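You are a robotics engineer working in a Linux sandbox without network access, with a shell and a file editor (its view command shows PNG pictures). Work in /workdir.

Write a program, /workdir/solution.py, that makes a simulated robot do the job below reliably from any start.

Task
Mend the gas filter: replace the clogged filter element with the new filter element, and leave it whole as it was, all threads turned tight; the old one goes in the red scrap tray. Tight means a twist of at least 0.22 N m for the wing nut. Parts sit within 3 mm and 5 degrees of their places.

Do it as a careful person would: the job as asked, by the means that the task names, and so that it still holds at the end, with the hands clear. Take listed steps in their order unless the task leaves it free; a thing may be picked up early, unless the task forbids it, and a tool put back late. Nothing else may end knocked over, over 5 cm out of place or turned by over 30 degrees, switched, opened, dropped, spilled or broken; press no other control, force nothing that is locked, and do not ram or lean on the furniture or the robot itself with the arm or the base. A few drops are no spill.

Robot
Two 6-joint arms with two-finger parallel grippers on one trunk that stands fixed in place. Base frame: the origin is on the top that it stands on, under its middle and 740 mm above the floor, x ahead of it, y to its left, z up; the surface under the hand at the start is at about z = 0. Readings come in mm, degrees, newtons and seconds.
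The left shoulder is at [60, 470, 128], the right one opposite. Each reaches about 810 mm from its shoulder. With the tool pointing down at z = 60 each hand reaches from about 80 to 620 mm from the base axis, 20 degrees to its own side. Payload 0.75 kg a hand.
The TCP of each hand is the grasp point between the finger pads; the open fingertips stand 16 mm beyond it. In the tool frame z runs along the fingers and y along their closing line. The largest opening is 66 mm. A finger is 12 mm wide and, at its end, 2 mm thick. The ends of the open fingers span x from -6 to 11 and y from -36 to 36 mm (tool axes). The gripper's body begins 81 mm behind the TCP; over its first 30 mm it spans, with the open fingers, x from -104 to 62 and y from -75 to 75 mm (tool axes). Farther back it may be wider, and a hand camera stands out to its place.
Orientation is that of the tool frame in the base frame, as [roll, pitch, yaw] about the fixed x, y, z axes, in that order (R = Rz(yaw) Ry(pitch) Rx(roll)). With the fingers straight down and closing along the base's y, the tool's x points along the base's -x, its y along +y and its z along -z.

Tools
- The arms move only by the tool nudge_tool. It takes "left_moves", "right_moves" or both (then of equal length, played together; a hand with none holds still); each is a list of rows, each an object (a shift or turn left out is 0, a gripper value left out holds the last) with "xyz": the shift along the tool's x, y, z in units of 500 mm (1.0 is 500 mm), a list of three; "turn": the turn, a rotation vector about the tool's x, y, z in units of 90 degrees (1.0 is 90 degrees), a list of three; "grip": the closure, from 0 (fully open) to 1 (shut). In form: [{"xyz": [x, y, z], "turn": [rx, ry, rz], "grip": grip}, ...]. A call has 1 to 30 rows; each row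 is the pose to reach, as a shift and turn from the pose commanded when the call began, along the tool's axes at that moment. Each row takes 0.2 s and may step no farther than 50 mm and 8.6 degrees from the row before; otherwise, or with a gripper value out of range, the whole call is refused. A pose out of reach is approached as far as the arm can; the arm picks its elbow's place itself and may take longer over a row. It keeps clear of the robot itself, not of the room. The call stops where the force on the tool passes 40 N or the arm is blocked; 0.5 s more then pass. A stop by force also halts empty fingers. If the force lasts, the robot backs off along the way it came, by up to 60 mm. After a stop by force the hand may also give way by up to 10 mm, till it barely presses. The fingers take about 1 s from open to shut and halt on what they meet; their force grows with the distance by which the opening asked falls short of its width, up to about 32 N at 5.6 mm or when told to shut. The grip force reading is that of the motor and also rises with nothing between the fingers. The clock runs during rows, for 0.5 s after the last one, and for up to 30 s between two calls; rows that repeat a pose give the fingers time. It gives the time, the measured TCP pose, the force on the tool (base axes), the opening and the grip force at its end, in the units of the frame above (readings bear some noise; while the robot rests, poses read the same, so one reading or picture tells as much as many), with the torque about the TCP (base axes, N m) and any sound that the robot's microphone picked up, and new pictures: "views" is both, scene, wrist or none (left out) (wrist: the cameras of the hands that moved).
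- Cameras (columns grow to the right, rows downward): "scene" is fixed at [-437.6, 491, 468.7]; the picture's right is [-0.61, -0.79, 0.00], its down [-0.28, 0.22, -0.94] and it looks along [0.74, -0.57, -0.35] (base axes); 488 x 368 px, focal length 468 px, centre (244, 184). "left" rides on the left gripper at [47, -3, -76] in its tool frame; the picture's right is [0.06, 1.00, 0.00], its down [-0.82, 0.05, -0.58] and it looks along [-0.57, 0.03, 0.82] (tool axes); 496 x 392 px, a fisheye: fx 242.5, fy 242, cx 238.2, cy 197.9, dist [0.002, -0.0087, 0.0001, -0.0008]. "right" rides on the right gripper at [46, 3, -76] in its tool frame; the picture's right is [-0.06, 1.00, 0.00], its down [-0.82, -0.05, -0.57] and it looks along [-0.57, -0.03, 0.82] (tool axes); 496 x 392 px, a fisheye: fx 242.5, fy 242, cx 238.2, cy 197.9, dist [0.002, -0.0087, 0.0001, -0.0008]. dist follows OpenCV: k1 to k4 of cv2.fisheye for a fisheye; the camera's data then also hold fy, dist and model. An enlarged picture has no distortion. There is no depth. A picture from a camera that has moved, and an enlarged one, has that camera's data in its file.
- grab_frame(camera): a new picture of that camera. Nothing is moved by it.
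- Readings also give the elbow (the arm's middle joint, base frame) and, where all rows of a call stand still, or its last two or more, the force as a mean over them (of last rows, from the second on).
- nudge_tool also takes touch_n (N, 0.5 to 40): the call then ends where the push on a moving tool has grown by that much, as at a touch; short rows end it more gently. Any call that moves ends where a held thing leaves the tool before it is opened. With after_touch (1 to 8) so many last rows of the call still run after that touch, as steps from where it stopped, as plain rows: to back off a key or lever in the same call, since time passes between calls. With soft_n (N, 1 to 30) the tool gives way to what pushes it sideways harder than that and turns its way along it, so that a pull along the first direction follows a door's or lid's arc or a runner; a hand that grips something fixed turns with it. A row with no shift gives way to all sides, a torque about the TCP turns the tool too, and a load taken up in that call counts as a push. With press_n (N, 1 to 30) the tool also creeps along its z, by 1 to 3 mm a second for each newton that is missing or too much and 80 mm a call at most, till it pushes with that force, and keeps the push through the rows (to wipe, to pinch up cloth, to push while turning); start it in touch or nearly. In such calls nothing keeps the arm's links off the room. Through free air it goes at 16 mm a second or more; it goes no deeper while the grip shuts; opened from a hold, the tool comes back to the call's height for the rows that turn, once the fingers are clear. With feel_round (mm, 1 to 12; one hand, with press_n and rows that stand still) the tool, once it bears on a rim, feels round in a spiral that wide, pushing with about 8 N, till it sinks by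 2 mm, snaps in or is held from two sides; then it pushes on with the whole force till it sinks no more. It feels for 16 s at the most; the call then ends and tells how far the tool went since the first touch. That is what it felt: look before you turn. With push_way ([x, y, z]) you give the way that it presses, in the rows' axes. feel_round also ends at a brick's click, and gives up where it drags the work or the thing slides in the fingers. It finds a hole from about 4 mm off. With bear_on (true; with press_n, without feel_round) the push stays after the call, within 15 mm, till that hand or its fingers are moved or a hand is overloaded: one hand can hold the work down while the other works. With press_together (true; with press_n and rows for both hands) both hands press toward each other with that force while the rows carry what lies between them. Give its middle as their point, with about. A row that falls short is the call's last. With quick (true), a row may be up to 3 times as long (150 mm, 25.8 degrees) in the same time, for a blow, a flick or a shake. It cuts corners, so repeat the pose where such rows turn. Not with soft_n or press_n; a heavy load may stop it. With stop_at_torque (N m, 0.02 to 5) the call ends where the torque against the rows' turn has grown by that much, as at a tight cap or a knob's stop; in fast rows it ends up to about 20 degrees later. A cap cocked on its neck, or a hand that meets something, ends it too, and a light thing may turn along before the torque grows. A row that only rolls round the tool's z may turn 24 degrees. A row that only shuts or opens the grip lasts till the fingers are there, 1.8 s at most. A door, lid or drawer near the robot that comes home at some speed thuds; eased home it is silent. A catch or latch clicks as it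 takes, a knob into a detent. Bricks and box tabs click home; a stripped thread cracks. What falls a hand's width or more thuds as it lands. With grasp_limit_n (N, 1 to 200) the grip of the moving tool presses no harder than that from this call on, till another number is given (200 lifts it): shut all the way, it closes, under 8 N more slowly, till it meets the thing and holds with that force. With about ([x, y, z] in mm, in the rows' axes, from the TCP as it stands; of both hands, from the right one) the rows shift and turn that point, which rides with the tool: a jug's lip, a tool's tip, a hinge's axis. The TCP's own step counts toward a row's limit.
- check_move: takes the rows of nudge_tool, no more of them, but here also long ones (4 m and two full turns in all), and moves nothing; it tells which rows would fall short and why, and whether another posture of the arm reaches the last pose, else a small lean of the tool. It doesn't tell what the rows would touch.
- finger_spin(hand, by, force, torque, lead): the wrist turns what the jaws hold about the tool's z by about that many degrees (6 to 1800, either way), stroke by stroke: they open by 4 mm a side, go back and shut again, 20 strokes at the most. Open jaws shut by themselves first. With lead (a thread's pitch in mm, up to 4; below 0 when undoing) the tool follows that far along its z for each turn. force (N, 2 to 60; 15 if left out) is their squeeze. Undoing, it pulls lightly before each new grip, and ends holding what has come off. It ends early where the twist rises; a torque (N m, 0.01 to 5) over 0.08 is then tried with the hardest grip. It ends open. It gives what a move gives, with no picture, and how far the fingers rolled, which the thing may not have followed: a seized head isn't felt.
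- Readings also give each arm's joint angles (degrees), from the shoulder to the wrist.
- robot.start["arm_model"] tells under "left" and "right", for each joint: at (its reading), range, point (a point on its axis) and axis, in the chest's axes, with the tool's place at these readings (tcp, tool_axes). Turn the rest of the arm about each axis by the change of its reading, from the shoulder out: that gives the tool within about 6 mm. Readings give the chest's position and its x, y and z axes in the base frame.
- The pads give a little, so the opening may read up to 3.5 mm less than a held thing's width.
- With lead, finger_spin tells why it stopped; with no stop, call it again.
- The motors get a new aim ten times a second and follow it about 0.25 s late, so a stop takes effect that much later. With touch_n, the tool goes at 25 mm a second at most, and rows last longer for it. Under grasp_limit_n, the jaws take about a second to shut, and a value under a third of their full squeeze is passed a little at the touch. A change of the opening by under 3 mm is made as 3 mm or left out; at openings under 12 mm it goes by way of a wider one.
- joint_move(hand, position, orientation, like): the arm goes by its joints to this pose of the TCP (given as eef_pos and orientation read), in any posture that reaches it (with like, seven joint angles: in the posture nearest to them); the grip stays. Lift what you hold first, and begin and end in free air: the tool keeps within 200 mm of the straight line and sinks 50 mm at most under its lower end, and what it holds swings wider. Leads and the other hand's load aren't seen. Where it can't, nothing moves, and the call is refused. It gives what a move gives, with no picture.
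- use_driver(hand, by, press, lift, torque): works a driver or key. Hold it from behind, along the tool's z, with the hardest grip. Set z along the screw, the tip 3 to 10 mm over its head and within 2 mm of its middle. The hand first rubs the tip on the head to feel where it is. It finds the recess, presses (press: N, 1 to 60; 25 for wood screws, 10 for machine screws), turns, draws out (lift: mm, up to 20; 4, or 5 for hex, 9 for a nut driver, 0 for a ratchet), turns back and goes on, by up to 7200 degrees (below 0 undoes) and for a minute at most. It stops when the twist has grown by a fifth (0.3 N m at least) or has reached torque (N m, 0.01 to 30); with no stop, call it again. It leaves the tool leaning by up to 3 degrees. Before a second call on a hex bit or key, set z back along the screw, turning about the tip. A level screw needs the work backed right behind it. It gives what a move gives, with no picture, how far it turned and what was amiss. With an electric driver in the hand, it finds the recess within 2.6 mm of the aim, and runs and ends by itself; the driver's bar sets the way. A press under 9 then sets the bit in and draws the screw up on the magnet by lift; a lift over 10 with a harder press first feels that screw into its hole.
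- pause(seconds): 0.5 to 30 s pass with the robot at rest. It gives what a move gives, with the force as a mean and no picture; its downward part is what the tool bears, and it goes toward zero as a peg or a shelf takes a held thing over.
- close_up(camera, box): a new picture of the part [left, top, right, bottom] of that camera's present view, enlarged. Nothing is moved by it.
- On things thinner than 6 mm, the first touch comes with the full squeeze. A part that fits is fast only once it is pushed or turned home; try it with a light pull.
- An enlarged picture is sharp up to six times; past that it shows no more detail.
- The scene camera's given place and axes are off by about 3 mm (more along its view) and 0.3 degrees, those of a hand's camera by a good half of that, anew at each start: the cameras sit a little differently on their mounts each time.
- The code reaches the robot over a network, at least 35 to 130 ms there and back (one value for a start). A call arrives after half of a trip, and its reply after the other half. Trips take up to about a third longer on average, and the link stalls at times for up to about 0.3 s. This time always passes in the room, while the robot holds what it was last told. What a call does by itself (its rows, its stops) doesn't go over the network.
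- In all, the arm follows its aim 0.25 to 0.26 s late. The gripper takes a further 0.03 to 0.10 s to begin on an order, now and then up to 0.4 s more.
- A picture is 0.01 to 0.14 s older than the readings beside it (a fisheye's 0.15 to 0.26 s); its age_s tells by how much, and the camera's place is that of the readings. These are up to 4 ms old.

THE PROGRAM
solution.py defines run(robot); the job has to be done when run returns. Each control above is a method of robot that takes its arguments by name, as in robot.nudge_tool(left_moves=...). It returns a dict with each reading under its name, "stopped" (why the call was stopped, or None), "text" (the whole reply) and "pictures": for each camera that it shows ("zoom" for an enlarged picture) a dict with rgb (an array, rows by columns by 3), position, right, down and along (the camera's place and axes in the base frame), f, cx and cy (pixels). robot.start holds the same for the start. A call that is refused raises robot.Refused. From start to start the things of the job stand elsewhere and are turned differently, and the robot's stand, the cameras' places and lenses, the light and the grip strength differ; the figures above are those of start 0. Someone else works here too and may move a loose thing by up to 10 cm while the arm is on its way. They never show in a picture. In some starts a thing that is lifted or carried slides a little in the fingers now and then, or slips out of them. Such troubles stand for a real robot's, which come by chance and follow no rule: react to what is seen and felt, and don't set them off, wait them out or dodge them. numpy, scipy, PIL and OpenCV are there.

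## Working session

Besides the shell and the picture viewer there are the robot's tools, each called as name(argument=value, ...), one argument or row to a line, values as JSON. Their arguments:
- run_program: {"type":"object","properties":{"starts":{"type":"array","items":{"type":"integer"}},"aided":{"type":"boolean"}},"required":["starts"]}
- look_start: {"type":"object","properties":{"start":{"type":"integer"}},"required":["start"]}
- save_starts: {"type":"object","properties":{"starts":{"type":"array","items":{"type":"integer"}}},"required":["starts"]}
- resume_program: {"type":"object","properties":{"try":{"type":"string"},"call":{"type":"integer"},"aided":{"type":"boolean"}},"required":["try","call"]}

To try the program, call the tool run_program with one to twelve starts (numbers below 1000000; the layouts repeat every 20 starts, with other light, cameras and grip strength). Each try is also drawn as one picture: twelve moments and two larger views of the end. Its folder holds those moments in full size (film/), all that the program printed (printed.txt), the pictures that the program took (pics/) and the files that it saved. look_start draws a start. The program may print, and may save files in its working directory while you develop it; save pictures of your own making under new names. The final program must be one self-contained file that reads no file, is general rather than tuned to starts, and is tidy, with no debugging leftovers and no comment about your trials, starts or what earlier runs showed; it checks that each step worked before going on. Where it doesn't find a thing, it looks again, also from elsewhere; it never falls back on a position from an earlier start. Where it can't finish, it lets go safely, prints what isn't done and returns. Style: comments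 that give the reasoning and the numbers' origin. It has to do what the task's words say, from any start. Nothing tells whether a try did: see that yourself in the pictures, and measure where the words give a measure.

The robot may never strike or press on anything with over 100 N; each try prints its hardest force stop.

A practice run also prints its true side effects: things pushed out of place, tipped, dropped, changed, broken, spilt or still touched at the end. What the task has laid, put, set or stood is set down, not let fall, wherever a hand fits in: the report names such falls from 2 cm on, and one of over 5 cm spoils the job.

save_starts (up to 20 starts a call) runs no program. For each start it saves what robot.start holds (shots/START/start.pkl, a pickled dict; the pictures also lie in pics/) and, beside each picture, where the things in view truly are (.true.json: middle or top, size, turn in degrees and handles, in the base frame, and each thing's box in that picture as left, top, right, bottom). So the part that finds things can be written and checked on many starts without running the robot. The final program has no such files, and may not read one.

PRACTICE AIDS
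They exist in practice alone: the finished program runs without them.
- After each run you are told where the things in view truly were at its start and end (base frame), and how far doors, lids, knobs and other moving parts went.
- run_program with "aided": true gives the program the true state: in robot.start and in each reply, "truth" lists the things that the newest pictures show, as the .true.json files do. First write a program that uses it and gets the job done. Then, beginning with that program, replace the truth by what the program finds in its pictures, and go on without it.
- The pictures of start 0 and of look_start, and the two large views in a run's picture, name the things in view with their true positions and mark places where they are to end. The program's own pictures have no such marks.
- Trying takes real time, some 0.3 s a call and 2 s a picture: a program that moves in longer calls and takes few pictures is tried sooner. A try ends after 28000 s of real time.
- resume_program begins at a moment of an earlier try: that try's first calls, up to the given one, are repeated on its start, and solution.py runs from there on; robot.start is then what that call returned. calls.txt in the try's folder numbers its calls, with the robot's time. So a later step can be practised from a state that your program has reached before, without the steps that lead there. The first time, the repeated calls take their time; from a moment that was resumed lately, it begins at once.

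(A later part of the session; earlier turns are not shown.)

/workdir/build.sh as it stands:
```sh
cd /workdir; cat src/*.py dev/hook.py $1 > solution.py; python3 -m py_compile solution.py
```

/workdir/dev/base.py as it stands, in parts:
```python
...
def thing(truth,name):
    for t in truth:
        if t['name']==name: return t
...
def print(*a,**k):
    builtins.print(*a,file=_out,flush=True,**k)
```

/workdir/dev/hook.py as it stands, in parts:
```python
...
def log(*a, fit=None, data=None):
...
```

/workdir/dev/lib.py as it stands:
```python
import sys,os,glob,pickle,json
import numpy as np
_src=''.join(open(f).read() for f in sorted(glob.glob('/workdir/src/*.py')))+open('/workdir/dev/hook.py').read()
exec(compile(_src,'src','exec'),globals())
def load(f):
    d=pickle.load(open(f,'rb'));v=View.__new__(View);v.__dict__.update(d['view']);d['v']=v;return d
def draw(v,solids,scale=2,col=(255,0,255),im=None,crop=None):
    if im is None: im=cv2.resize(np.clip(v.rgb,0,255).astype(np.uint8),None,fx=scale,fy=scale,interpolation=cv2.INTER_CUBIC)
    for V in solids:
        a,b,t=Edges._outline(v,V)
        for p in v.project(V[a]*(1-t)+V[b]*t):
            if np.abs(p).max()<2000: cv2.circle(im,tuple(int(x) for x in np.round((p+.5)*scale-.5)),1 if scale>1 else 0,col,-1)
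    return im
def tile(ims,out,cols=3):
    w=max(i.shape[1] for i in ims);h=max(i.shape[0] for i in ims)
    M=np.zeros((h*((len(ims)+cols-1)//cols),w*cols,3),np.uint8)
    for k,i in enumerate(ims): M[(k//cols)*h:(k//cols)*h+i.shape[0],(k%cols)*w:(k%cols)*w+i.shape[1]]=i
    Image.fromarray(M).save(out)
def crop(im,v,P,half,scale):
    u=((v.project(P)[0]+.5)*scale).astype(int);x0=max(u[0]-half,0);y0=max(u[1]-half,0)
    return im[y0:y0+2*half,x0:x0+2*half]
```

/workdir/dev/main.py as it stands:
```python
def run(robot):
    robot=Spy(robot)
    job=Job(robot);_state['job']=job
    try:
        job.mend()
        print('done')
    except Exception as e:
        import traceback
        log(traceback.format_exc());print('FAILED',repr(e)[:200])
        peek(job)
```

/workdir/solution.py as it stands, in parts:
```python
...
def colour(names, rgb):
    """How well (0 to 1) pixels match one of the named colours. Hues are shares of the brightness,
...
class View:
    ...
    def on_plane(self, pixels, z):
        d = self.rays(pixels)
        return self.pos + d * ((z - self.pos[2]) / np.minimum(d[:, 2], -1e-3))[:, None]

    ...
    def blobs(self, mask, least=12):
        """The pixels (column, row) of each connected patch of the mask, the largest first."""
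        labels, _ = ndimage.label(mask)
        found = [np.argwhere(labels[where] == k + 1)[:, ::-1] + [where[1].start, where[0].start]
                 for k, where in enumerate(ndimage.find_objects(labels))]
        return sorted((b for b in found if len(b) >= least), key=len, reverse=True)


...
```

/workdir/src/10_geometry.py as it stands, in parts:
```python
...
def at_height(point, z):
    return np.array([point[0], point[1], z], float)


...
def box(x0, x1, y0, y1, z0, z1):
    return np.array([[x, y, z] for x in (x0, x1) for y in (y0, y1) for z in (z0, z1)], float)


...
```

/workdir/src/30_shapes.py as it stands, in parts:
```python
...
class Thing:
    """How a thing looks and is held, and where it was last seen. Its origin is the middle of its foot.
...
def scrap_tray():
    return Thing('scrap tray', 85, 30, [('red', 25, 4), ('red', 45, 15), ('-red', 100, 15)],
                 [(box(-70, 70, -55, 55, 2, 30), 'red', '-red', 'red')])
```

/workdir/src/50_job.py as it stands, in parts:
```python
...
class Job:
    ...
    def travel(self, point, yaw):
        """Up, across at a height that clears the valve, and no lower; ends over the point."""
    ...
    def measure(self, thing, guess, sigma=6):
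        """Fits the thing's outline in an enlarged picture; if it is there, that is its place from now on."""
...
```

```bash
cd /workdir; cat src/50_job.py
```

```text
# ---------------------------------------------------------------- the job

TRAVEL = 135   # the fingertips cross the table at this height, and a held part with its foot no lower than 125
FLAT = 22.5    # the nut's hub sits firmest in the jaws with the wings this far off the tool's x
NUT_X = 2.5    # where the hub is held along the tool's x


class Job:
    def __init__(self, robot):
        self.robot = robot
        self.hand, self.other = Hand(robot, 'right'), Hand(robot, 'left')
        self.stud = self.valve_axes = None
        self.room = Room()
        self.nut, self.washer, self.bowl = wing_nut(), fibre_washer(), filter_bowl()
        self.old, self.new = element('clogged element', 'brown'), element('new element', 'yellow')
        self.stand, self.tray = washer_stand(), scrap_tray()
        self.things = [self.nut, self.washer, self.bowl, self.old, self.new, self.stand, self.tray]
        self.held = None

    # ---- the valve, and the hand's true pose

    def on_valve(self, points):
        return np.asarray(points, float) @ self.valve_axes.T + self.stud

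    def guess_valve(self, view):
        """The valve's stud and turn from one picture, roughly: round each green patch, try the plate's
        outline at every turn. It should be teal outside, not teal inside and brass beside the coil."""
        def rim(out):
            return np.array([[x, y, 4] for x in (-50 - out, 50 + out) for y in np.linspace(-70, 120, 10)]
                            + [[x, y, 4] for x in np.linspace(-45, 45, 5) for y in (-75 - out, 125 + out)])
        brass = np.array([[x, y, 46] for x in (-10, 0, 10) for y in (36, 42, 48)])
        offsets = np.array([[x, y, 0] for x in range(-20, 21, 8) for y in range(-20, 21, 8)])
        guesses = []
        for blob in view.blobs(colour('green', view.rgb) > 0.5, least=40)[:4]:
            coil = at_height(view.on_plane(blob.mean(0), 70)[0], 0)
            for yaw in range(0, 360, 5):
                axes = about_z(yaw)
                studs = coil - axes @ [0, 72, 0] + offsets
                score = sum(weight * view.match(name, studs[:, None] + points @ axes.T).mean(1) for weight, name, points
                            in ((1, 'teal', rim(7)), (1, 'grey', rim(-7)), (0.5, 'yellow', brass)))
                guesses.append((score.max(), studs[score.argmax()], yaw))
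        return max(guesses, key=lambda g: g[0])[1:] if guesses else None

    def find_valve(self):
        """Finds the valve in a first picture, and anchors all later places to it."""
        hand = self.hand
        view = hand.look()
        guess = self.guess_valve(view)
        if guess is None:
            return False
        stud, yaw = guess
        # The hand's tilt is unknown so far: try several, turning the camera about the valve.
        fits = [Fit(lambda x: placed(view.moved(x, stud), VALVE, stud, about_z(yaw)), [0, 0, 0, *tilt, 0],
                    [40, 40, 40, 12, 12, 12], (12, 8, 5, 3, 2))
                for tilt in ((0, 0), (7, 0), (-7, 0), (0, 7), (0, -7))]
        fit = max(fits, key=lambda f: f.hits.sum())
        log('find_valve', stud, yaw, fit.x, fit.hits, fit.shares, fit=fit)
        if fit.shares[0] < 0.6 or fit.hits[1:].sum() < 25:
            return False
        # Of the hand's pose, the picture corrects tilt and height; place and heading stay as read.
        turn = rotation(fit.x[3:])
        pos, axes = stud + fit.x[:3] + turn @ (hand.pos - stud), turn @ hand.axes
        back = about_z(-rotvec(turn)[2])
        self.stud, self.valve_axes = at_height(hand.pos + back @ (stud - pos), 0), back @ about_z(yaw)
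        hand.learn(at_height(hand.pos, pos[2]), back @ axes, np.diag(1 / np.array([4, 4, 4, 1, 1, 1]) ** 2.0))
        return True

    def sight_valve(self, reaches=(8, 4, 3, 2), sigma=(3, 1.5)):
        """Measures the hand's pose against the valve and learns from it. Returns by how many mm it was off,
        or None if the valve's outline was not seen."""
        hand = self.hand
        view = hand.look(self.on_valve(np.r_[VALVE[0][0], [[0, 0, 110]]]))
        pivot = hand.pos
        fit = Fit(lambda x: placed(view.moved(x, pivot), VALVE, self.stud, self.valve_axes), np.zeros(6),
                  np.repeat(sigma, 3), reaches)
        log('sight', fit.x, fit.hits, fit.spread, fit=fit)
        if fit.hits[0] < 50 or fit.hits.sum() < 90:
            return None
        hand.learn(pivot + fit.x[:3], rotation(fit.x[3:]) @ hand.axes, fit.information)
        return np.linalg.norm(fit.x[:3])

    def measure_fingers(self):
        """The camera sits up to 4 mm off its given place on the hand; the fingertips show where it is."""
        hand = self.hand
        shape = finger_shape(hand.opening, 14)
        view = hand.look(np.concatenate([solid for solid, *_ in shape]) @ hand.axes.T + hand.pos, margin=18)
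        view = hand.view_from(view, np.zeros(3), np.eye(3))
        fit = Fit(lambda x: placed(view.moved(np.r_[x, 0, 0, 0], np.zeros(3)), shape, np.zeros(3)), np.zeros(3),
                  [3, 3, 3], (40, 25, 12, 6, 3))
        log('fingers', fit.x, fit.hits, fit.spread, fit=fit)
        if fit.hits.min() < 30 or fit.spread.max() > 0.5:
            return False
        hand.mount = hand.mount + fit.x
        return True

    def prepare(self):
        """Clears the left hand away, finds the valve and learns how far the right arm's readings are off."""
        hand, other = self.hand, self.other
        if other.pos[1] < 400:
            other.go(np.array([270, 440, max(other.pos[2], 300)]), DOWN, within=20)
        hand.set_opening(24)
        for x, y, yaw in ((220, -300, -30), (220, -300, -70), (260, -360, -30), (190, -150, 150), (200, -200, 0)):
            hand.go(np.array([x, y, 295.]), upright(yaw), within=10)
            if self.measure_fingers():   # it needs bare table behind the fingers
                break
        else:
            raise Trouble('the fingertips were not seen')
        hand.set_opening(66)
        for x, y in ((190, -150), (230, -110), (150, -100), (260, -200), (150, -220)):
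            hand.go(np.array([x, y, 295.]), DOWN, within=10)
            if self.find_valve():
                break
        else:
            raise Trouble('the valve was not found')
        good = 0
        for offset, yaw in (((0, 0, 215), 0), ((-10, -60, 175), 50), ((0, 0, 145), 100), ((0, -30, 160), -60),
                            ((0, 0, 145), 0), ((-20, -40, 170), 20), ((0, 0, 145), 60), ((0, 0, 145), 0)):
            self.move_to(*self.pose(self.on_valve(offset), yaw), within=6)
            off = self.sight_valve((40, 25, 12, 6, 3, 2) if good < 2 else (20, 10, 5, 3, 2), (10, 4))
            good += off is not None
            log('errors', hand.errors)
            if good >= 5 and off is not None and off < 2:
                break
        else:
            raise Trouble('the arm could not be measured against the valve')
        for thing, z in ((self.old, CUP_FLOOR), (self.bowl, CUP_FLOOR), (self.washer, BOWL_TOP), (self.nut, NUT_SEAT)):
            thing.place, thing.on_stud = at_height(self.stud, z), True

    # ---- getting about

    def pose(self, point, yaw, offset=(PAD_X, 0, TIP)):
        """The hand's pose that brings `offset` (in the tool frame) to that point: upright, or leaning
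        outward just enough to reach it."""
        out = at_height(point - self.hand.chain.points[0], 0)
        for lean in range(0, 50, 2):
            axes = rotation(lean * np.cross(out / np.linalg.norm(out), UP)) @ upright(yaw)
            if self.hand.reaches(point - axes @ offset, axes):
                return point - axes @ offset, axes
        raise Trouble('a place is out of reach')

    def move_to(self, pos, axes, **options):
        """Straight to a pose. A turn of the wrist goes in halves, so that it never takes the way past its stop."""
        hand = self.hand
        turn = yaw_of(axes) - yaw_of(hand.axes)
        if abs(turn) > 150:
            hand.step(hand.pos, hand.axes @ about_z(-turn / 2))
        hand.go(pos, axes, **options)

    def travel(self, point, yaw):
        """Up, across at a height that clears the valve, and no lower; ends over the point."""
        hand = self.hand
        offset = self.held.grip[0] if self.held else np.array([PAD_X, 0, TIP])
        now = hand.pos + hand.axes @ offset
        height = max(TRAVEL - 10 * bool(self.held), point[2])
        if now[2] < height - 6:
            self.move_to(*self.pose(at_height(now, height), yaw_of(hand.axes), offset), within=5)
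        self.move_to(*self.pose(at_height(point, height), yaw, offset))

    def columns(self, but=()):
        """What is known to stand on the table: valve, the robot's mast and right arm, and the loose things."""
        fixed = [(self.on_valve([x, y, 0]), 38, 5) for x in (-22, 22) for y in range(-50, 101, 25)]
        fixed += [(self.on_valve([0, y, 0]), radius, height) for y, radius, height in
                  ((-50, 20, 46), (0, 30, 62), (0, 25, 110), (36, 25, 46), (72, 26, 86), (110, 20, 46))]
        fixed += [(np.zeros(3), 55, 70), (np.zeros(3), 40, 400), (self.hand.chain.points[0], 75, 400)]
        return fixed + [(t.place, t.radius + 4, t.place[2] + t.height) for t in self.things
                        if t.place is not None and t not in but and t is not self.held]

    def best_yaw(self, point, opening, yaws, but=()):
        """Of these yaws, the first that keeps the hand 20 mm clear of all else; failing that, the clearest."""
        heights = self.room.heights(self.columns(but))
        clear = np.full(len(yaws), -1000.0)
        for k, yaw in enumerate(yaws):
            try:
                pos, axes = self.pose(point, yaw)
            except Trouble:
                continue
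            points = hand_points(opening) @ axes.T + pos
            clear[k] = next((margin for margin in range(20, 0, -5) if (
                self.room.at(ndimage.maximum_filter(heights, 2 * margin // Room.CELL + 1), points)
                <= np.maximum(points[:, 2] - margin / 2, 0)).all()), (points[:, 2] - self.room.at(heights, points)).min() - 50)
        log('best_yaw', yaws[int(clear.argmax())], clear)
        return yaws[int(clear.argmax())]

    YAWS = [0, 20, -20, 45, -45, 70, -70, 90, 110, 135, 160, 180]

    # ---- finding things

    def spot(self, view, thing, z):
        """The likeliest places of a thing in a wide picture, by the colours of its rings, the best first."""
        step = max(2, thing.marks[0][1] / 3.5)
        grid = np.mgrid[-60:560:step, -520:340:step, z:z + 1].reshape(3, -1).T
        name, radius, height = thing.marks[0]
        grid = grid[view.match(name, grid[:, None] + ring(radius, height, n=2)).max(1) > 0.5]
        if not len(grid):
            return []
        score = np.prod([view.match(name, grid[:, None] + ring(radius, height, n=12)).mean(1)
                         for name, radius, height in thing.marks], axis=0)
        found = []
        while score.max() > 0.3 and len(found) < 3:
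            found.append(grid[score.argmax()])
            log('  spot', thing.name, found[-1], score.max())
            score[apart(grid, found[-1]) < thing.radius + 10] = 0
        return found

    def wing_angle(self, view, place):
        """The turn of the nut at which its wings' long upper edges lie on the strongest edges of the picture."""
        edge = np.array([[side * r, 0, np.interp(r, [5, 10.9, 17], [9, 19.2, 19.2])]
                         for side in (-1, 1) for r in np.arange(7, 16.6, 0.8)])
        angles = np.arange(0, 180, 1.5)
        across = np.array([[0, y, 0] for y in (-2.2, -1.0, 1.0, 2.2)])
        points = np.einsum('aij,pkj->apki', rotation(np.outer(angles, UP)), edge[:, None] + across) + place
        rgb = view.sample(view.project(points.reshape(-1, 3))).reshape(points.shape)
        contrast = np.linalg.norm(rgb[:, :, [0, 3]] - rgb[:, :, [1, 2]], axis=-1)
        score = np.minimum(contrast, 40).mean(axis=(1, 2))
        log('  wings', angles[score.argmax()], score.max(), np.max(score[np.abs(wrap(angles - angles[score.argmax()], 180)) > 20]))
        return angles[score.argmax()]

    def measure(self, thing, guess, sigma=6):
        """Fits the thing's outline in an enlarged picture; if it is there, that is its place from now on."""
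        view = self.hand.look(guess + cylinder(thing.radius + 12, 0, thing.height))
        scale = view.f[0] / np.linalg.norm(guess - view.pos)   # pixels a mm
        reaches = [max(2, int(mm * scale)) for mm in (0.7 * sigma, 0.4 * sigma, 1.2, 0.6)] + [2]

        def fit_from(start, shape):
            return Fit(lambda x: placed(view, shape, x[:3], about_z(x[3])), start, [sigma, sigma, 1.2, 20], reaches)
        if thing is self.nut:
            place = fit_from([*guess, 0], thing.shape[:2]).x[:3]
            reaches = reaches[2:]
            starts = [[*place, self.wing_angle(view, place)]]
        else:
            starts = [[*guess, thing.yaw + turn] for turn in
                      {self.stand: (0, 30, 60), self.tray: range(0, 180, 30)}.get(thing, (0,))]
        fit = max((fit_from(start, thing.shape) for start in starts), key=lambda f: f.hits.sum())
        log('measure ' + thing.name, fit.x, fit.x[:3] - guess, fit.hits, fit.shares, fit.spread, fit=fit, data=keep_data(view, guess))
        if fit.shares[0] < 0.5 or fit.hits.sum() < 25 or abs(fit.x[2] - guess[2]) > 5:
            return False
        thing.place, thing.yaw = fit.x[:3], fit.x[3]
        return True

    def look_for(self, thing, view):
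        levels = (PEG_FOOT, 0) if thing is self.washer else (0,)
        return any(self.measure(thing, guess) for z in levels for guess in self.spot(view, thing, z))

    def survey(self, wanted):
        """Looks over the table from several high places, till all the wanted things are found."""
        wanted = list(wanted)
        for k, (x, y, z, yaw) in enumerate(((170, -40, 240, 0), (290, -130, 270, 0), (190, -260, 270, 0),
                                            (170, -150, 240, 150), (200, 0, 220, 90), (300, -300, 270, -40),
                                            (170, -300, 200, 150), (330, -60, 200, 60))):
            self.travel(np.array([x, y, z], float), yaw)
            view = self.hand.look()
            self.room.take_in(view)
            log('survey', k, data=keep_data(view))
            wanted = [thing for thing in wanted if not self.look_for(thing, view)]
            if not wanted and (k >= 3 or self.surveyed):
                self.surveyed = True
                return
        raise Trouble('not found: ' + ', '.join(thing.name for thing in wanted))

    surveyed = False

    def find(self, thing):
        """Ends over the thing with its place freshly measured; someone may have moved it."""
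        for _ in range(3):
            before = thing.place
            self.travel(at_height(before, 0), 0)
            view = self.hand.look()
            self.room.take_in(view)
            if not (self.measure(thing, before) or self.look_for(thing, view)):
                self.survey([thing])
            if apart(thing.place, before) < 25:
                return
        raise Trouble('the %s does not stay in its place' % thing.name)

    # ---- holding things

    def foot(self):
        return self.hand.pos + self.hand.axes @ self.held.grip[0]

    def pose_of_held(self, foot, yaw):
        """The hand's pose at which the held thing stands upright with its foot there."""
        origin, axes = self.held.grip
        own_up = axes[:, 2]
        hand_axes = upright(yaw) @ rotation(np.degrees(np.cross(own_up, -UP)))
        return foot - hand_axes @ origin, hand_axes

    def close_on(self, thing):
        hand = self.hand
        hand.relax()
        hand.set_opening(0, grasp_limit_n=thing.squeeze)
        show(hand, '  shut on ' + thing.name)
        if abs(hand.opening - thing.width - 0.3) > 1.5:
            hand.set_opening(min(66, thing.width + 26))
            return False
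        origin = hand.axes.T @ (thing.place - hand.pos)
        thing.grip = (origin * [1, 0, 1], hand.axes.T @ about_z(thing.yaw))   # the jaws centre it
        self.held = thing
        return True

    def check_grip(self, reaches=(20, 10, 5, 3, 2)):
        """Measures how the held thing lies in the fingers; it may have slid."""
        hand, thing = self.hand, self.held
        origin, axes = thing.grip
        view = hand.look((cylinder(thing.radius + 6, -3, thing.height) @ axes.T + origin) @ hand.axes.T + hand.pos)
        if abs(hand.opening - thing.width) > 5:
            raise Lost('the %s slipped out of the fingers' % thing.name)
        view = hand.view_from(view, np.zeros(3), np.eye(3))
        top = thing.height * 0.5 * axes[:, 2]

        def pose(x):
            turn = rotation(x[3:])
            return origin + top + x[:3] - turn @ top, turn @ axes
        fit = Fit(lambda x: placed(view, thing.shape, *pose(x)), np.zeros(6), [2, 1, 1, 0.3, 1, 5], reaches)
        log('grip ' + thing.name, fit.x, 'origin', pose(fit.x)[0], fit.hits, fit.shares, fit.spread, fit=fit, data=keep_data(view, thing.grip))
        if fit.hits.sum() < 30:
            return False
        thing.grip = pose(fit.x)
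        return True

    def let_go(self):
        hand, thing = self.hand, self.held
        thing.place = self.foot()
        thing.yaw = np.degrees(np.arctan2(*(hand.axes @ thing.grip[1])[1::-1, 0]))
        self.held = thing.grip = None
        hand.set_opening(min(66, thing.width + 20))
        hand.go(hand.pos - hand.axes[:, 2] * (thing.height - thing.tips + 14), hand.axes, pace=8)

    def take(self, thing):
        """Picks a thing up, from the stud or from wherever it now stands."""
        hand = self.hand
        opening = min(66, thing.width + 26)
        for _ in range(4):
            if thing.on_stud:
                yaw = self.valve_yaw()
                self.travel(self.stud, yaw)
                self.sight_valve()
            else:
                hand.set_opening(66)
                self.find(thing)
                yaws = self.YAWS
                if thing is self.nut:
                    yaws = sorted((y for y in wrap(thing.yaw - FLAT, 180) + np.array([0, 180]) if y < 200), key=abs)
                yaw = self.best_yaw(thing.place + UP * thing.tips, opening, yaws, but=[thing, self.stand])
                self.travel(thing.place, yaw)
                self.move_to(*self.pose(thing.place + UP * (thing.height + 12), yaw), within=2)
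                before = thing.place
                if not self.measure(thing, before, 3) or apart(thing.place, before) > 10:
                    continue
            hand.set_opening(opening)
            offset = (NUT_X if thing is self.nut else PAD_X, 0, TIP)
            if thing.on_stud:
                self.move_to(*self.pose(thing.place + UP * (thing.height + 6), yaw, offset), within=1.5)
            tips = at_height(thing.place, max(thing.place[2] + thing.tips, 0.5))
            self.move_to(*self.pose(tips, yaw, offset), within=1.2, pace=8)
            if not self.close_on(thing):
                continue
            clear = STUD_TOP + 8 if thing.on_stud else thing.place[2] + 15
            thing.on_stud = False
            while self.foot()[2] < clear - 3:   # in short steps, each set right sideways: it slides up a stud
                hand.step(hand.pos + at_height(thing.place, min(clear, self.foot()[2] + 15)) - self.foot(), upright(yaw), pace=5)
            self.check_grip()
            return
        raise Trouble('the %s could not be picked up' % thing.name)

    def valve_yaw(self):
        return wrap(rotvec(self.valve_axes)[2], 180)

    def set_down(self, foot, yaw, pose=None):
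        """Lowers the held thing till it stands at that place, and lets go."""
        hand = self.hand
        pos, axes = pose or self.pose_of_held(foot, yaw)
        self.move_to(pos + UP * 5, axes, within=2, pace=15)
        hand.nudge([{}] * 6, press_n=4, push_way=list(hand.axes.T @ -UP))
        hand.slack = np.zeros(6)
        show(hand, '  set down, foot %s' % self.foot())
        self.let_go()

    def park(self):
        """Stands the held thing on bare table near the valve, well away from all else."""
        thing, room = self.held, self.room
        for _ in range(4):
            free = ndimage.distance_transform_edt(room.heights(self.columns()) == 0) * Room.CELL
            reach = apart(room.points, self.hand.chain.points[0])
            score = np.minimum(free, 80) - 0.1 * apart(room.points, self.stud) - 1000 * ((reach < 230) | (reach > 520))
            place = room.points[np.unravel_index(score.argmax(), score.shape)]
            log('park', thing.name, place, room.at(free, place))
            self.travel(place, 0)
            near = apart(room.points, place) < 36
            if self.hand.look().match('teal', room.points[near]).mean() > 0.9:
                break
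            room.bare[near] = False   # something has been put there meanwhile
        else:
            raise Trouble('no bare place was found for the ' + thing.name)
        yaw = self.best_yaw(place + UP * thing.tips, 66, self.YAWS)
        self.travel(place, yaw)
        self.check_grip()
        self.set_down(place, yaw)
        if not self.measure(thing, at_height(thing.place, 0), 3):
            log('not seen after parking')

    def lower_over(self, axis, yaw, top, seat):
        """Lowers the held thing over a pin at `axis`, till its foot is at `seat`. Its hole meets the pin
        with the foot at `top`. Returns whether it went on."""
        hand = self.hand
        pos, axes = self.pose_of_held(at_height(axis, top + 3), yaw)
        hand.go(pos, axes, within=1.5, pace=8)
        hand.go(pos, axes, within=0.6, z_within=1.5, tries=5, pace=8)
        log('  over pin', self.foot() - at_height(axis, top))
        wanted = self.foot()[2]
        for k in range(12):
            stride = min(2.5, wanted - (top - 4))
            wanted -= stride
            wiggle = (about_z(135 * k) @ [0.25 * (k - 2), 0, 0]) if stride < 0.1 else 0
            hand.step(at_height(pos + wiggle, hand.pos[2] - stride), axes, pace=2)
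            log('  lower', k, self.foot() - at_height(axis, top), 'F', hand.force, 'w', hand.opening)
            if self.foot()[2] < top - 2.5:
                break
        else:
            hand.go(at_height(pos, pos[2] + 6), axes, pace=8)
            return False
        while wanted > seat - 1.4:
            stride = min(8, wanted - seat + 1.5)
            wanted -= stride
            hand.step(at_height(pos, hand.pos[2] - stride), axes, pace=3)
            log('  on', self.foot() - at_height(axis, seat), 'F', hand.force, 'w', hand.opening)
        return True

    def onto_stand(self):
        self.find(self.stand)
        yaw = self.best_yaw(self.stand.place + UP * PEG_FOOT, 48, self.YAWS, but=[self.stand])
        self.travel(self.stand.place, yaw)
        for _ in range(4):
            self.move_to(*self.pose_of_held(self.stand.place + UP * 45 - upright(yaw)[:, 0] * 18, yaw))
            self.check_grip()
            if not self.measure(self.stand, self.stand.place, 3):
                self.find(self.stand)
                continue
            z = self.stand.place[2]
            if self.lower_over(self.stand.place, yaw, z + PEG_TOP, z + PEG_FOOT):
                self.let_go()
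                self.measure(self.washer, self.stand.place + UP * PEG_FOOT, 3)
                return
        raise Trouble('the washer would not go onto its stand')

    def scrap(self):
        self.find(self.tray)
        foot = at_height(self.tray.place, 4)
        yaw = self.best_yaw(foot + UP * self.old.tips, 54, self.YAWS, but=[self.tray])
        self.travel(foot, yaw)
        pos, axes = self.pose(foot, yaw, self.old.grip[0])
        lean = np.arccos(-axes[2, 2])
        log('scrap', foot, np.degrees(lean))
        self.set_down(foot, yaw, (pos + UP * self.old.radius * np.sin(lean), axes))
        log('in tray', data=keep_data(self.hand.look(foot + cylinder(50, 0, 32)), foot))

    def onto_stud(self):
        thing, yaw = self.held, self.valve_yaw()
        top, seat = {self.new: (STUD_TOP, CUP_FLOOR), self.bowl: (STUD_TOP - 36, CUP_FLOOR),
                     self.washer: (STUD_TOP, BOWL_TOP)}[thing]
        self.travel(self.stud, yaw)
        for _ in range(4):
            self.move_to(*self.pose_of_held(at_height(self.stud, STUD_TOP + 8), yaw), within=1.5)
            self.sight_valve()
            self.check_grip((8, 4, 3, 2))
            if self.lower_over(self.stud, yaw, top, seat):
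                self.let_go()
                thing.place, thing.on_stud = at_height(self.stud, seat), True
                self.sight_valve()
                log('placed ' + thing.name, data=keep_data(self.hand.look(thing.place + cylinder(32, 0, thing.height)), thing.place))
                return
        raise Trouble('the %s would not go onto the stud' % thing.name)

    # ---- the wing nut

    def grip_nut(self, yaw):
        """Takes the nut on the stud by its hub, with the hand at that yaw."""
        hand, nut = self.hand, self.nut
        tips = at_height(self.stud, max(nut.place[2] + 2, 105))
        hand.go(*self.pose(tips, yaw, (NUT_X, 0, TIP)), within=1.2, z_within=1.4, pace=8)
        return self.close_on(nut)

    def pull_nut(self):
        """Pulls the held nut lightly upward, and tells whether it came."""
        hand = self.hand
        before = hand.pos[2]
        hand.nudge([{}] * 8, press_n=4, push_way=[0, 0, -1])
        hand.slack = np.zeros(6)
        show(hand, '  pulled %.1f' % (hand.pos[2] - before))
        return hand.pos[2] > before + 5

    def unscrew(self):
        hand, nut = self.hand, self.nut
        self.travel(self.stud, self.valve_yaw())
        self.sight_valve()
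        view = hand.look(nut.place + cylinder(22, 0, 20))
        nut.yaw = self.wing_angle(view, nut.place)
        log('nut', nut.yaw, data=keep_data(view, nut.place))
        yaw = hand.q[0] - 80 + wrap(nut.yaw + FLAT - (hand.q[0] - 80), 180) - 0
        yaw -= 180 * (hand.q[0] - yaw < 0)
        self.travel(self.stud, yaw)
        self.sight_valve()
        hand.set_opening(50)
        for stroke in range(20):
            if not self.grip_nut(yaw):
                raise Trouble('the wing nut could not be gripped')
            extra = min(60, hand.q[5] - 10) if stroke == 11 else 0
            hand.roll(-180 - extra, about=[NUT_X, 0, 0])
            show(hand, '  rolled')
            nut.place = nut.place + UP * 0.5
            if stroke >= 10 and self.pull_nut():
                nut.on_stud = False
                hand.go(hand.pos + UP * 10, hand.axes)
                return
            if extra:
                hand.roll(extra, about=[NUT_X, 0, 0])
            self.held = None
            hand.set_opening(50)
            hand.roll(180)
            if stroke % 4 == 0:
                log('nut', stroke, data=keep_data(hand.look(nut.place + cylinder(22, 0, 20)), nut.place))
        raise Trouble('the wing nut does not come off')

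    def screw_on(self):
        hand, nut = self.hand, self.nut
        self.travel(self.stud, 0)
        yaw = hand.q[0] + 130
        self.travel(self.stud, yaw)
        self.move_to(*self.pose_of_held(at_height(self.stud, STUD_TOP + 8), yaw), within=1.5)
        self.sight_valve()
        self.check_grip((8, 4, 3, 2))
        pos, axes = self.pose_of_held(at_height(self.stud, STUD_TOP + 2), yaw)
        hand.go(pos, axes, within=0.6, z_within=1.5, pace=8)
        log('  over stud', self.foot() - at_height(self.stud, STUD_TOP))
        hand.nudge([{}] * 5, press_n=4)
        log('  pressed', self.foot() - at_height(self.stud, STUD_TOP), hand.force, hand.torque)
        peek(self)
        about = [*nut.grip[0][:2], 0]
        for k in range(3):
            hand.roll(95, pace=16, about=about, press_n=4)
            log('  turned', self.foot() - at_height(self.stud, STUD_TOP), hand.force, hand.torque)
            peek(self)
        hand.slack = np.zeros(6)
        if self.pull_nut():
            raise Trouble('no thread')
        yaw = yaw_of(hand.axes) + 180
        nut.place = at_height(self.stud, STUD_TOP - 0.8)
        for stroke in range(16):
            self.held = None
            hand.set_opening(50)
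            hand.roll(yaw_of(hand.axes) - yaw)
            if not self.grip_nut(yaw):
                raise Trouble('the wing nut could not be gripped')
            stopped = hand.roll(180, pace=22.5 if stroke < 8 else 8, about=[NUT_X, 0, 0], stop_at_torque=0.12)
            show(hand, '  rolled')
            peek(self)
            nut.place = nut.place - UP * 0.5
            if stopped:
                break
        for k in range(14):
            hand.roll(3)
            hand.rest(1)
            show(hand, '  tighter')
            if k % 2: peek(self)
            if abs(hand.torque[2]) > 0.45:
                break
        self.let_go()

    def mend(self):
        self.prepare()
        self.survey([self.new, self.stand, self.tray])
        self.unscrew()
        self.park()
        for thing, deliver in ((self.washer, self.onto_stand), (self.bowl, self.park), (self.old, self.scrap),
                               (self.new, self.onto_stud), (self.bowl, self.onto_stud), (self.washer, self.onto_stud),
                               (self.nut, self.screw_on)):
            log('=====', thing.name, deliver.__name__)
            self.take(thing)
            deliver()
            peek(self)
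        self.travel(self.stud + [0, -60, 200], 0)
```

```bash
cd /workdir; cut -c1-220 runs/013_start0/dbg.txt | sed 's/ fits\/[0-9]*_[a-z]*.jpg//; s/ data\/\([0-9]*\)_[a-z]*.pkl/ d\1/' | grep -v "rolled\|shut on wing" | head -90; ls runs/013_start0/data
```

```text
[5] fingers [ 1.62 -1.13  2.73] [47 26] [0.08 0.03 0.19]
[8] fingers [ 1.54 -1.14  2.7 ] [43 46] [0.07 0.02 0.18]
[12] find_valve [267.87 -55.56   0.  ] 0 [-0.14  3.91 -0.92  0.93 -0.43 -1.38] [62  7  5 26  4  0  0  0  0] [0.72 1.   0.16 0.47 0.16 0.   0.   0.   0.  ] fits/003_find_valve.jpg
[15] sight [ 0.28  5.38  3.59 -0.56  0.79 -0.18] [283  21   9  21  37  17  18  12   7] [0.27 0.31 0.13 0.07 0.07 0.03]
[15] errors [ 0.57 -0.72  0.61  0.43  0.01  0.83  7.33  5.02 -2.11 -0.01  0.01  0.01  0.03 -0.01] 
[18] sight [ 0.92 -0.08  0.28  0.04  0.04  0.09] [197  13  35  10   5  24   0  14   5] [0.28 0.42 0.25 0.13 0.09 0.04]
[18] errors [ 1.12 -0.5   0.38  0.45  0.01  1.34 11.09  2.19 -1.47  0.07 -0.07  0.01  0.04 -0.01] 
[21] sight [-0.95  0.25 -0.16 -0.05  0.03  0.09] [288  16  38  64  20  26   8  29   9] [0.14 0.23 0.12 0.08 0.05 0.03]
[21] errors [ 1.43 -0.43  0.52  0.45 -0.18  1.62 12.64  0.73 -0.28 -0.35 -0.05  0.    0.06 -0.02] 
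[25] sight [ 0.03  0.35  0.03  0.03 -0.07  0.01] [289  13  44  89  32  14   0  11  14] [0.11 0.2  0.13 0.07 0.04 0.03]
[25] errors [ 1.44 -0.5   0.49  0.44 -0.11  1.63 12.81  1.03 -0.9  -0.21 -0.03  0.    0.07  0.01] 
[28] sight [-0.27  0.31  0.02  0.03 -0.05 -0.02] [238  25   3  19  28  18  17  11   0] [0.17 0.25 0.11 0.08 0.06 0.03]
[28] errors [ 1.48 -0.5   0.44  0.43 -0.07  1.67 12.95  0.93 -1.11 -0.18  0.    0.01  0.09 -0.04] 
[32] survey 0  d009
[32]   spot new element [365.23 -17.46   0.  ] 0.58 
[34] measure new element [366.56 -17.47  -1.16   0.09] [ 1.33 -0.01 -1.16] [103  63 100] [1.   1.   0.64] [0.25 0.03 0.32 2.1 ] d011
[34]   spot washer stand [368.86 -20.57   0.  ] 0.59 
[36] measure washer stand [375.38 -24.02   0.21   8.99] [ 6.52 -3.45  0.21] [25] [0.14] [1.03 0.17 1.18 0.69] d013
[36]   spot scrap tray [161.43 137.14   0.  ] 1.0 
[38] measure scrap tray [155.24 138.8   -1.08  99.04] [-6.19  1.66 -1.08] [69] [0.49] [0.23 1.23 0.63 0.18] d015
[42] survey 1  d016
[42]   spot washer stand [ 336.29 -292.      0.  ] 0.8 
[42]   spot washer stand [368.86 -20.57   0.  ] 0.44 
[44] measure washer stand [ 336.79 -293.11   -2.08    1.47] [ 0.51 -1.11 -2.08] [163] [0.99] [0.09 0.17 0.36 0.12] d018
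[47] survey 2  d019
[52] survey 3  d020
[55] survey 4  d021
[55]   spot scrap tray [140.   165.71   0.  ] 1.0 
[57] measure scrap tray [136.58 161.73  -0.09   9.04] [-3.42 -3.98 -0.09] [91] [0.36] [0.08 1.12 1.15 0.12] d023
[62] survey 5  d024
[66] survey 6  d025
[70] survey 7  d026
[70]   spot scrap tray [140. 130.   0.] 0.92 
[72] measure scrap tray [135.91 130.33   0.11 142.47] [-4.09  0.33  0.11] [15] [0.13] [1.14 0.94 1.1  1.15] d028
[72] Traceback (most recent call last):
  File "solution.py", line 1245, in run
    job.mend()
    ~~~~~~~~^^
  File "solution.py", line 1172, in mend
    self.survey([self.new, self.stand, self.tray])
    ~~~~~~~~~~~^^^^^^^^^^^^^^^^^^^^^^^^^^^^^^^^^^^
  File "solution.py", line 860, in survey
    raise Trouble('not found: ' + ', '.join(thing.name for thing in wanted))
<run_path>.Trouble: not found: scrap tray
 
[74]       truth new filter element [367.0, -25.0, 16.0] yaw 37.0 tilt 0 [0.0, 32.0] 
[74]       truth filter bowl [270.0, -60.0, 77.0] yaw -90.0 tilt 0 [54.0, 100.0] 
[74]       truth red fibre washer [270.0, -60.0, 101.0] yaw -90.0 tilt 0 [100.0, 103.0] 
[74]       truth wing nut [270.0, -60.0, 112.0] yaw -90.0 tilt 0 [103.0, 122.0] 
[74]       truth scrap None yaw -82.0 tilt None None 
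[74]       truth red scrap tray [159.0, 147.0, 15.0] yaw -82.0 tilt 0 [0.0, 30.0] 
[74]       truth washer stand [330.0, -300.0, 13.0] yaw -90.0 tilt 0 [0.0, 25.0] 
[74]       truth leaflet [546.0, 30.0, 133.0] yaw -78.0 tilt 0 [0.0, 265.0] 
009_survey.pkl
011_measure.pkl
013_measure.pkl
015_measure.pkl
016_survey.pkl
018_measure.pkl
019_survey.pkl
020_survey.pkl
021_survey.pkl
023_measure.pkl
024_survey.pkl
025_survey.pkl
026_survey.pkl
028_measure.pkl
```

```bash
cd /workdir; cat dev/dm.py; python3 dev/dm.py /tmp/m.png 4 1 runs/013_start0/data/*survey*.pkl
```

```text
# montage of kept data: python3 dev/dm.py out cols scale files
import sys,pickle,numpy as np
from PIL import Image,ImageDraw
out,cols,scale=sys.argv[1],int(sys.argv[2]),float(sys.argv[3]);files=sys.argv[4:]
ims=[]
for f in files:
    if f.endswith('pkl'): i=Image.fromarray(np.clip(pickle.load(open(f,'rb'))['view']['rgb'],0,255).astype(np.uint8))
    else: i=Image.open(f).convert('RGB')
    ims.append(i.resize((int(i.width*scale),int(i.height*scale)),Image.LANCZOS))
w=max(i.width for i in ims);h=max(i.height for i in ims)
M=Image.new('RGB',(w*cols,h*((len(ims)+cols-1)//cols)));d=ImageDraw.Draw(M)
for k,i in enumerate(ims):
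    M.paste(i,((k%cols)*w,(k//cols)*h));p=files[k].split('/');d.text(((k%cols)*w+3,(k//cols)*h+3),(p[-3]+' ' if len(p)>2 else '')+p[-1][:-4],fill=(255,255,0))
M.save(out)
```

View /tmp/m.png

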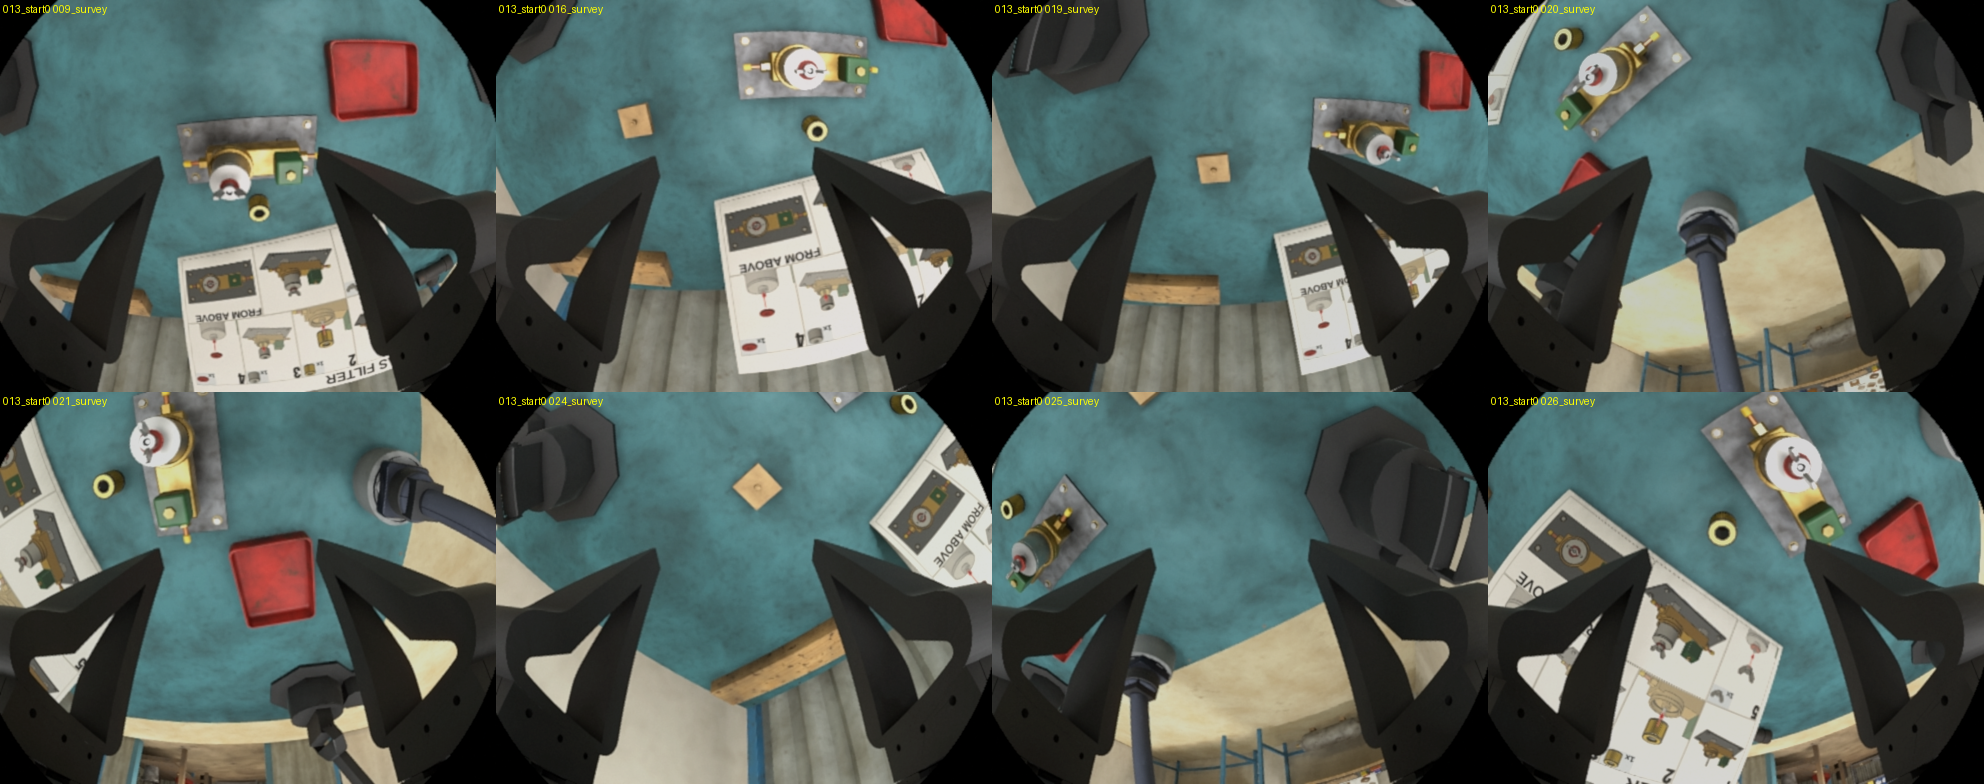

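```bash
cd /workdir; cat > /tmp/t.py <<'E'
exec(open('/workdir/dev/lib.py').read())
for f in sorted(glob.glob('runs/013_start0/data/*survey*')):
    d=load(f);v=d['v']
    for b in v.blobs(colour('red',v.rgb)>0.5,least=300):
        for z in (15,22,30):
            P=v.on_plane(b,z)[:,:2].astype(np.float32)
            (c,s,a)=cv2.minAreaRect(P)
            print(f[-14:],len(b),z,np.round(c),np.round(s),round(a))
E
python3 /tmp/t.py
```

```text
009_survey.pkl 6697 15 [155. 153.] [114. 151.] 9
009_survey.pkl 6697 22 [154. 149.] [111. 147.] 9
009_survey.pkl 6697 30 [153. 144.] [108. 143.] 9
016_survey.pkl 2561 15 [168. 161.] [ 77. 165.] 9
016_survey.pkl 2561 22 [169. 155.] [ 76. 162.] 9
016_survey.pkl 2561 30 [171. 148.] [ 74. 158.] 9
019_survey.pkl 2599 15 [153. 159.] [116. 172.] 9
019_survey.pkl 2599 22 [153. 150.] [114. 168.] 9
019_survey.pkl 2599 30 [153. 140.] [111. 165.] 9
020_survey.pkl 796 15 [198. 139.] [122.  42.] 85
020_survey.pkl 796 22 [198. 132.] [120.  41.] 85
020_survey.pkl 796 30 [198. 124.] [117.  40.] 85
021_survey.pkl 6503 15 [153. 155.] [114. 154.] 9
021_survey.pkl 6503 22 [154. 150.] [111. 150.] 9
021_survey.pkl 6503 30 [155. 144.] [108. 146.] 9
026_survey.pkl 3951 15 [149. 156.] [119. 163.] 9
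026_survey.pkl 3951 22 [153. 150.] [116. 159.] 9
026_survey.pkl 3951 30 [158. 143.] [112. 154.] 9
```

```bash
cd /workdir; python3 - <<'E'
import re
p='src/50_job.py';s=open(p).read()
s=s.replace('''            starts = [[*guess, thing.yaw + turn] for turn in
                      {self.stand: (0, 30, 60), self.tray: range(0, 180, 30)}.get(thing, (0,))]
''','''            starts = [[*guess, thing.yaw + turn] for turn in ((0, 30, 60) if thing is self.stand else (0,))]
''')
s=s.replace('''    def look_for(self, thing, view):
        levels''','''    def look_for_tray(self, view):
        """The tray is the one red patch of 140 by 110 mm; seen aslant, its walls add up to 30 mm."""
        for blob in view.blobs(colour('red', view.rgb) > 0.5, least=600):
            middle, sides, _ = cv2.minAreaRect(view.on_plane(blob, 22)[:, :2].astype(np.float32))
            log('  tray', middle, sides)
            if 98 < min(sides) < 140 and 128 < max(sides) < 175:
                self.tray.place = at_height(middle, 0)
                return True
        return False

    def look_for(self, thing, view):
        if thing is self.tray:
            return self.look_for_tray(view)
        levels''')
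s=s.replace('''            if not (self.measure(thing, before) or self.look_for(thing, view)):''','''            if not (thing.shape and self.measure(thing, before) or self.look_for(thing, view)):''')
s=s.replace('''            self.travel(at_height(before, 0), 0)
            view''','''            self.travel(at_height(before, 200 if thing is self.tray else 0), 0)
            view''')
open(p,'w').write(s)
p='src/30_shapes.py';s=open(p).read()
s=s.replace('''    return Thing('scrap tray', 85, 30, [('red', 25, 4), ('red', 45, 15), ('-red', 100, 15)],
                 [(box(-70, 70, -55, 55, 2, 30), 'red', '-red', 'red')])''','''    return Thing('scrap tray', 85, 30, [], [])''')
open(p,'w').write(s)
E
sh build.sh dev/main.py
cat > dev/v.sh <<'E'
# view a run's log: sh dev/v.sh runs/NNN_startS [from-pattern]
cut -c1-230 $1/dbg.txt | sed 's/ fits\/\([0-9]*\)_[a-z_]*.jpg/ f\1/; s/ data\/\([0-9]*\)_[a-z_]*.pkl/ d\1/' | grep -v "rolled\|shut on wing\|errors" | sed -n "/${2:-.}/,\$p"
E
```

```text
(no output)
```

run_program(
  starts=[0],
  aided=true,
)

```text
start 0: the program ran to its end; ended at 283 s after 231 calls; force stops 0; side effects: fv bowl is still touched; picture: runs/014_start0/film.png
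truly, at the start (base frame, mm): new filter element middle [367.0, -25.0, 16.0], turned 37.0 degrees; filter bowl middle [270.0, -60.0, 77.0], turned -90.0 degrees; red fibre washer middle [270.0, -60.0, 101.0], turned -90.0 degrees; wing nut middle [270.0, -60.0, 112.0], turned -90.0 degrees; scrap top [159.0, 147.0, 4.0], turned -82.0 degrees; red scrap tray middle [159.0, 147.0, 15.0], turned -82.0 degrees; washer stand middle [330.0, -300.0, 13.0], turned -90.0 degrees; leaflet middle [546.0, 30.0, 133.0], turned -78.0 degrees
truly, at the end (base frame, mm): new filter element middle [367.0, -25.0, 16.0], turned 37.0 degrees; filter bowl middle [439.0, -254.0, 146.0], turned -91.0 degrees; red fibre washer middle [331.0, -299.0, 23.0], turned -80.0 degrees; wing nut middle [130.0, -54.0, 10.0], turned -135.0 degrees; clogged filter element middle [270.0, -60.0, 70.0], turned -90.0 degrees; scrap top [159.0, 147.0, 4.0], turned -82.0 degrees; washer stand middle [330.0, -300.0, 13.0], turned -90.0 degrees; leaflet middle [546.0, 30.0, 133.0], turned -78.0 degrees; length of timber middle [660.0, -520.0, 19.0], turned -94.0 degrees; red scrap tray middle [159.0, 147.0, 15.0], turned -82.0 degrees
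FAILED Trouble('no bare place was found for the bowl')
```

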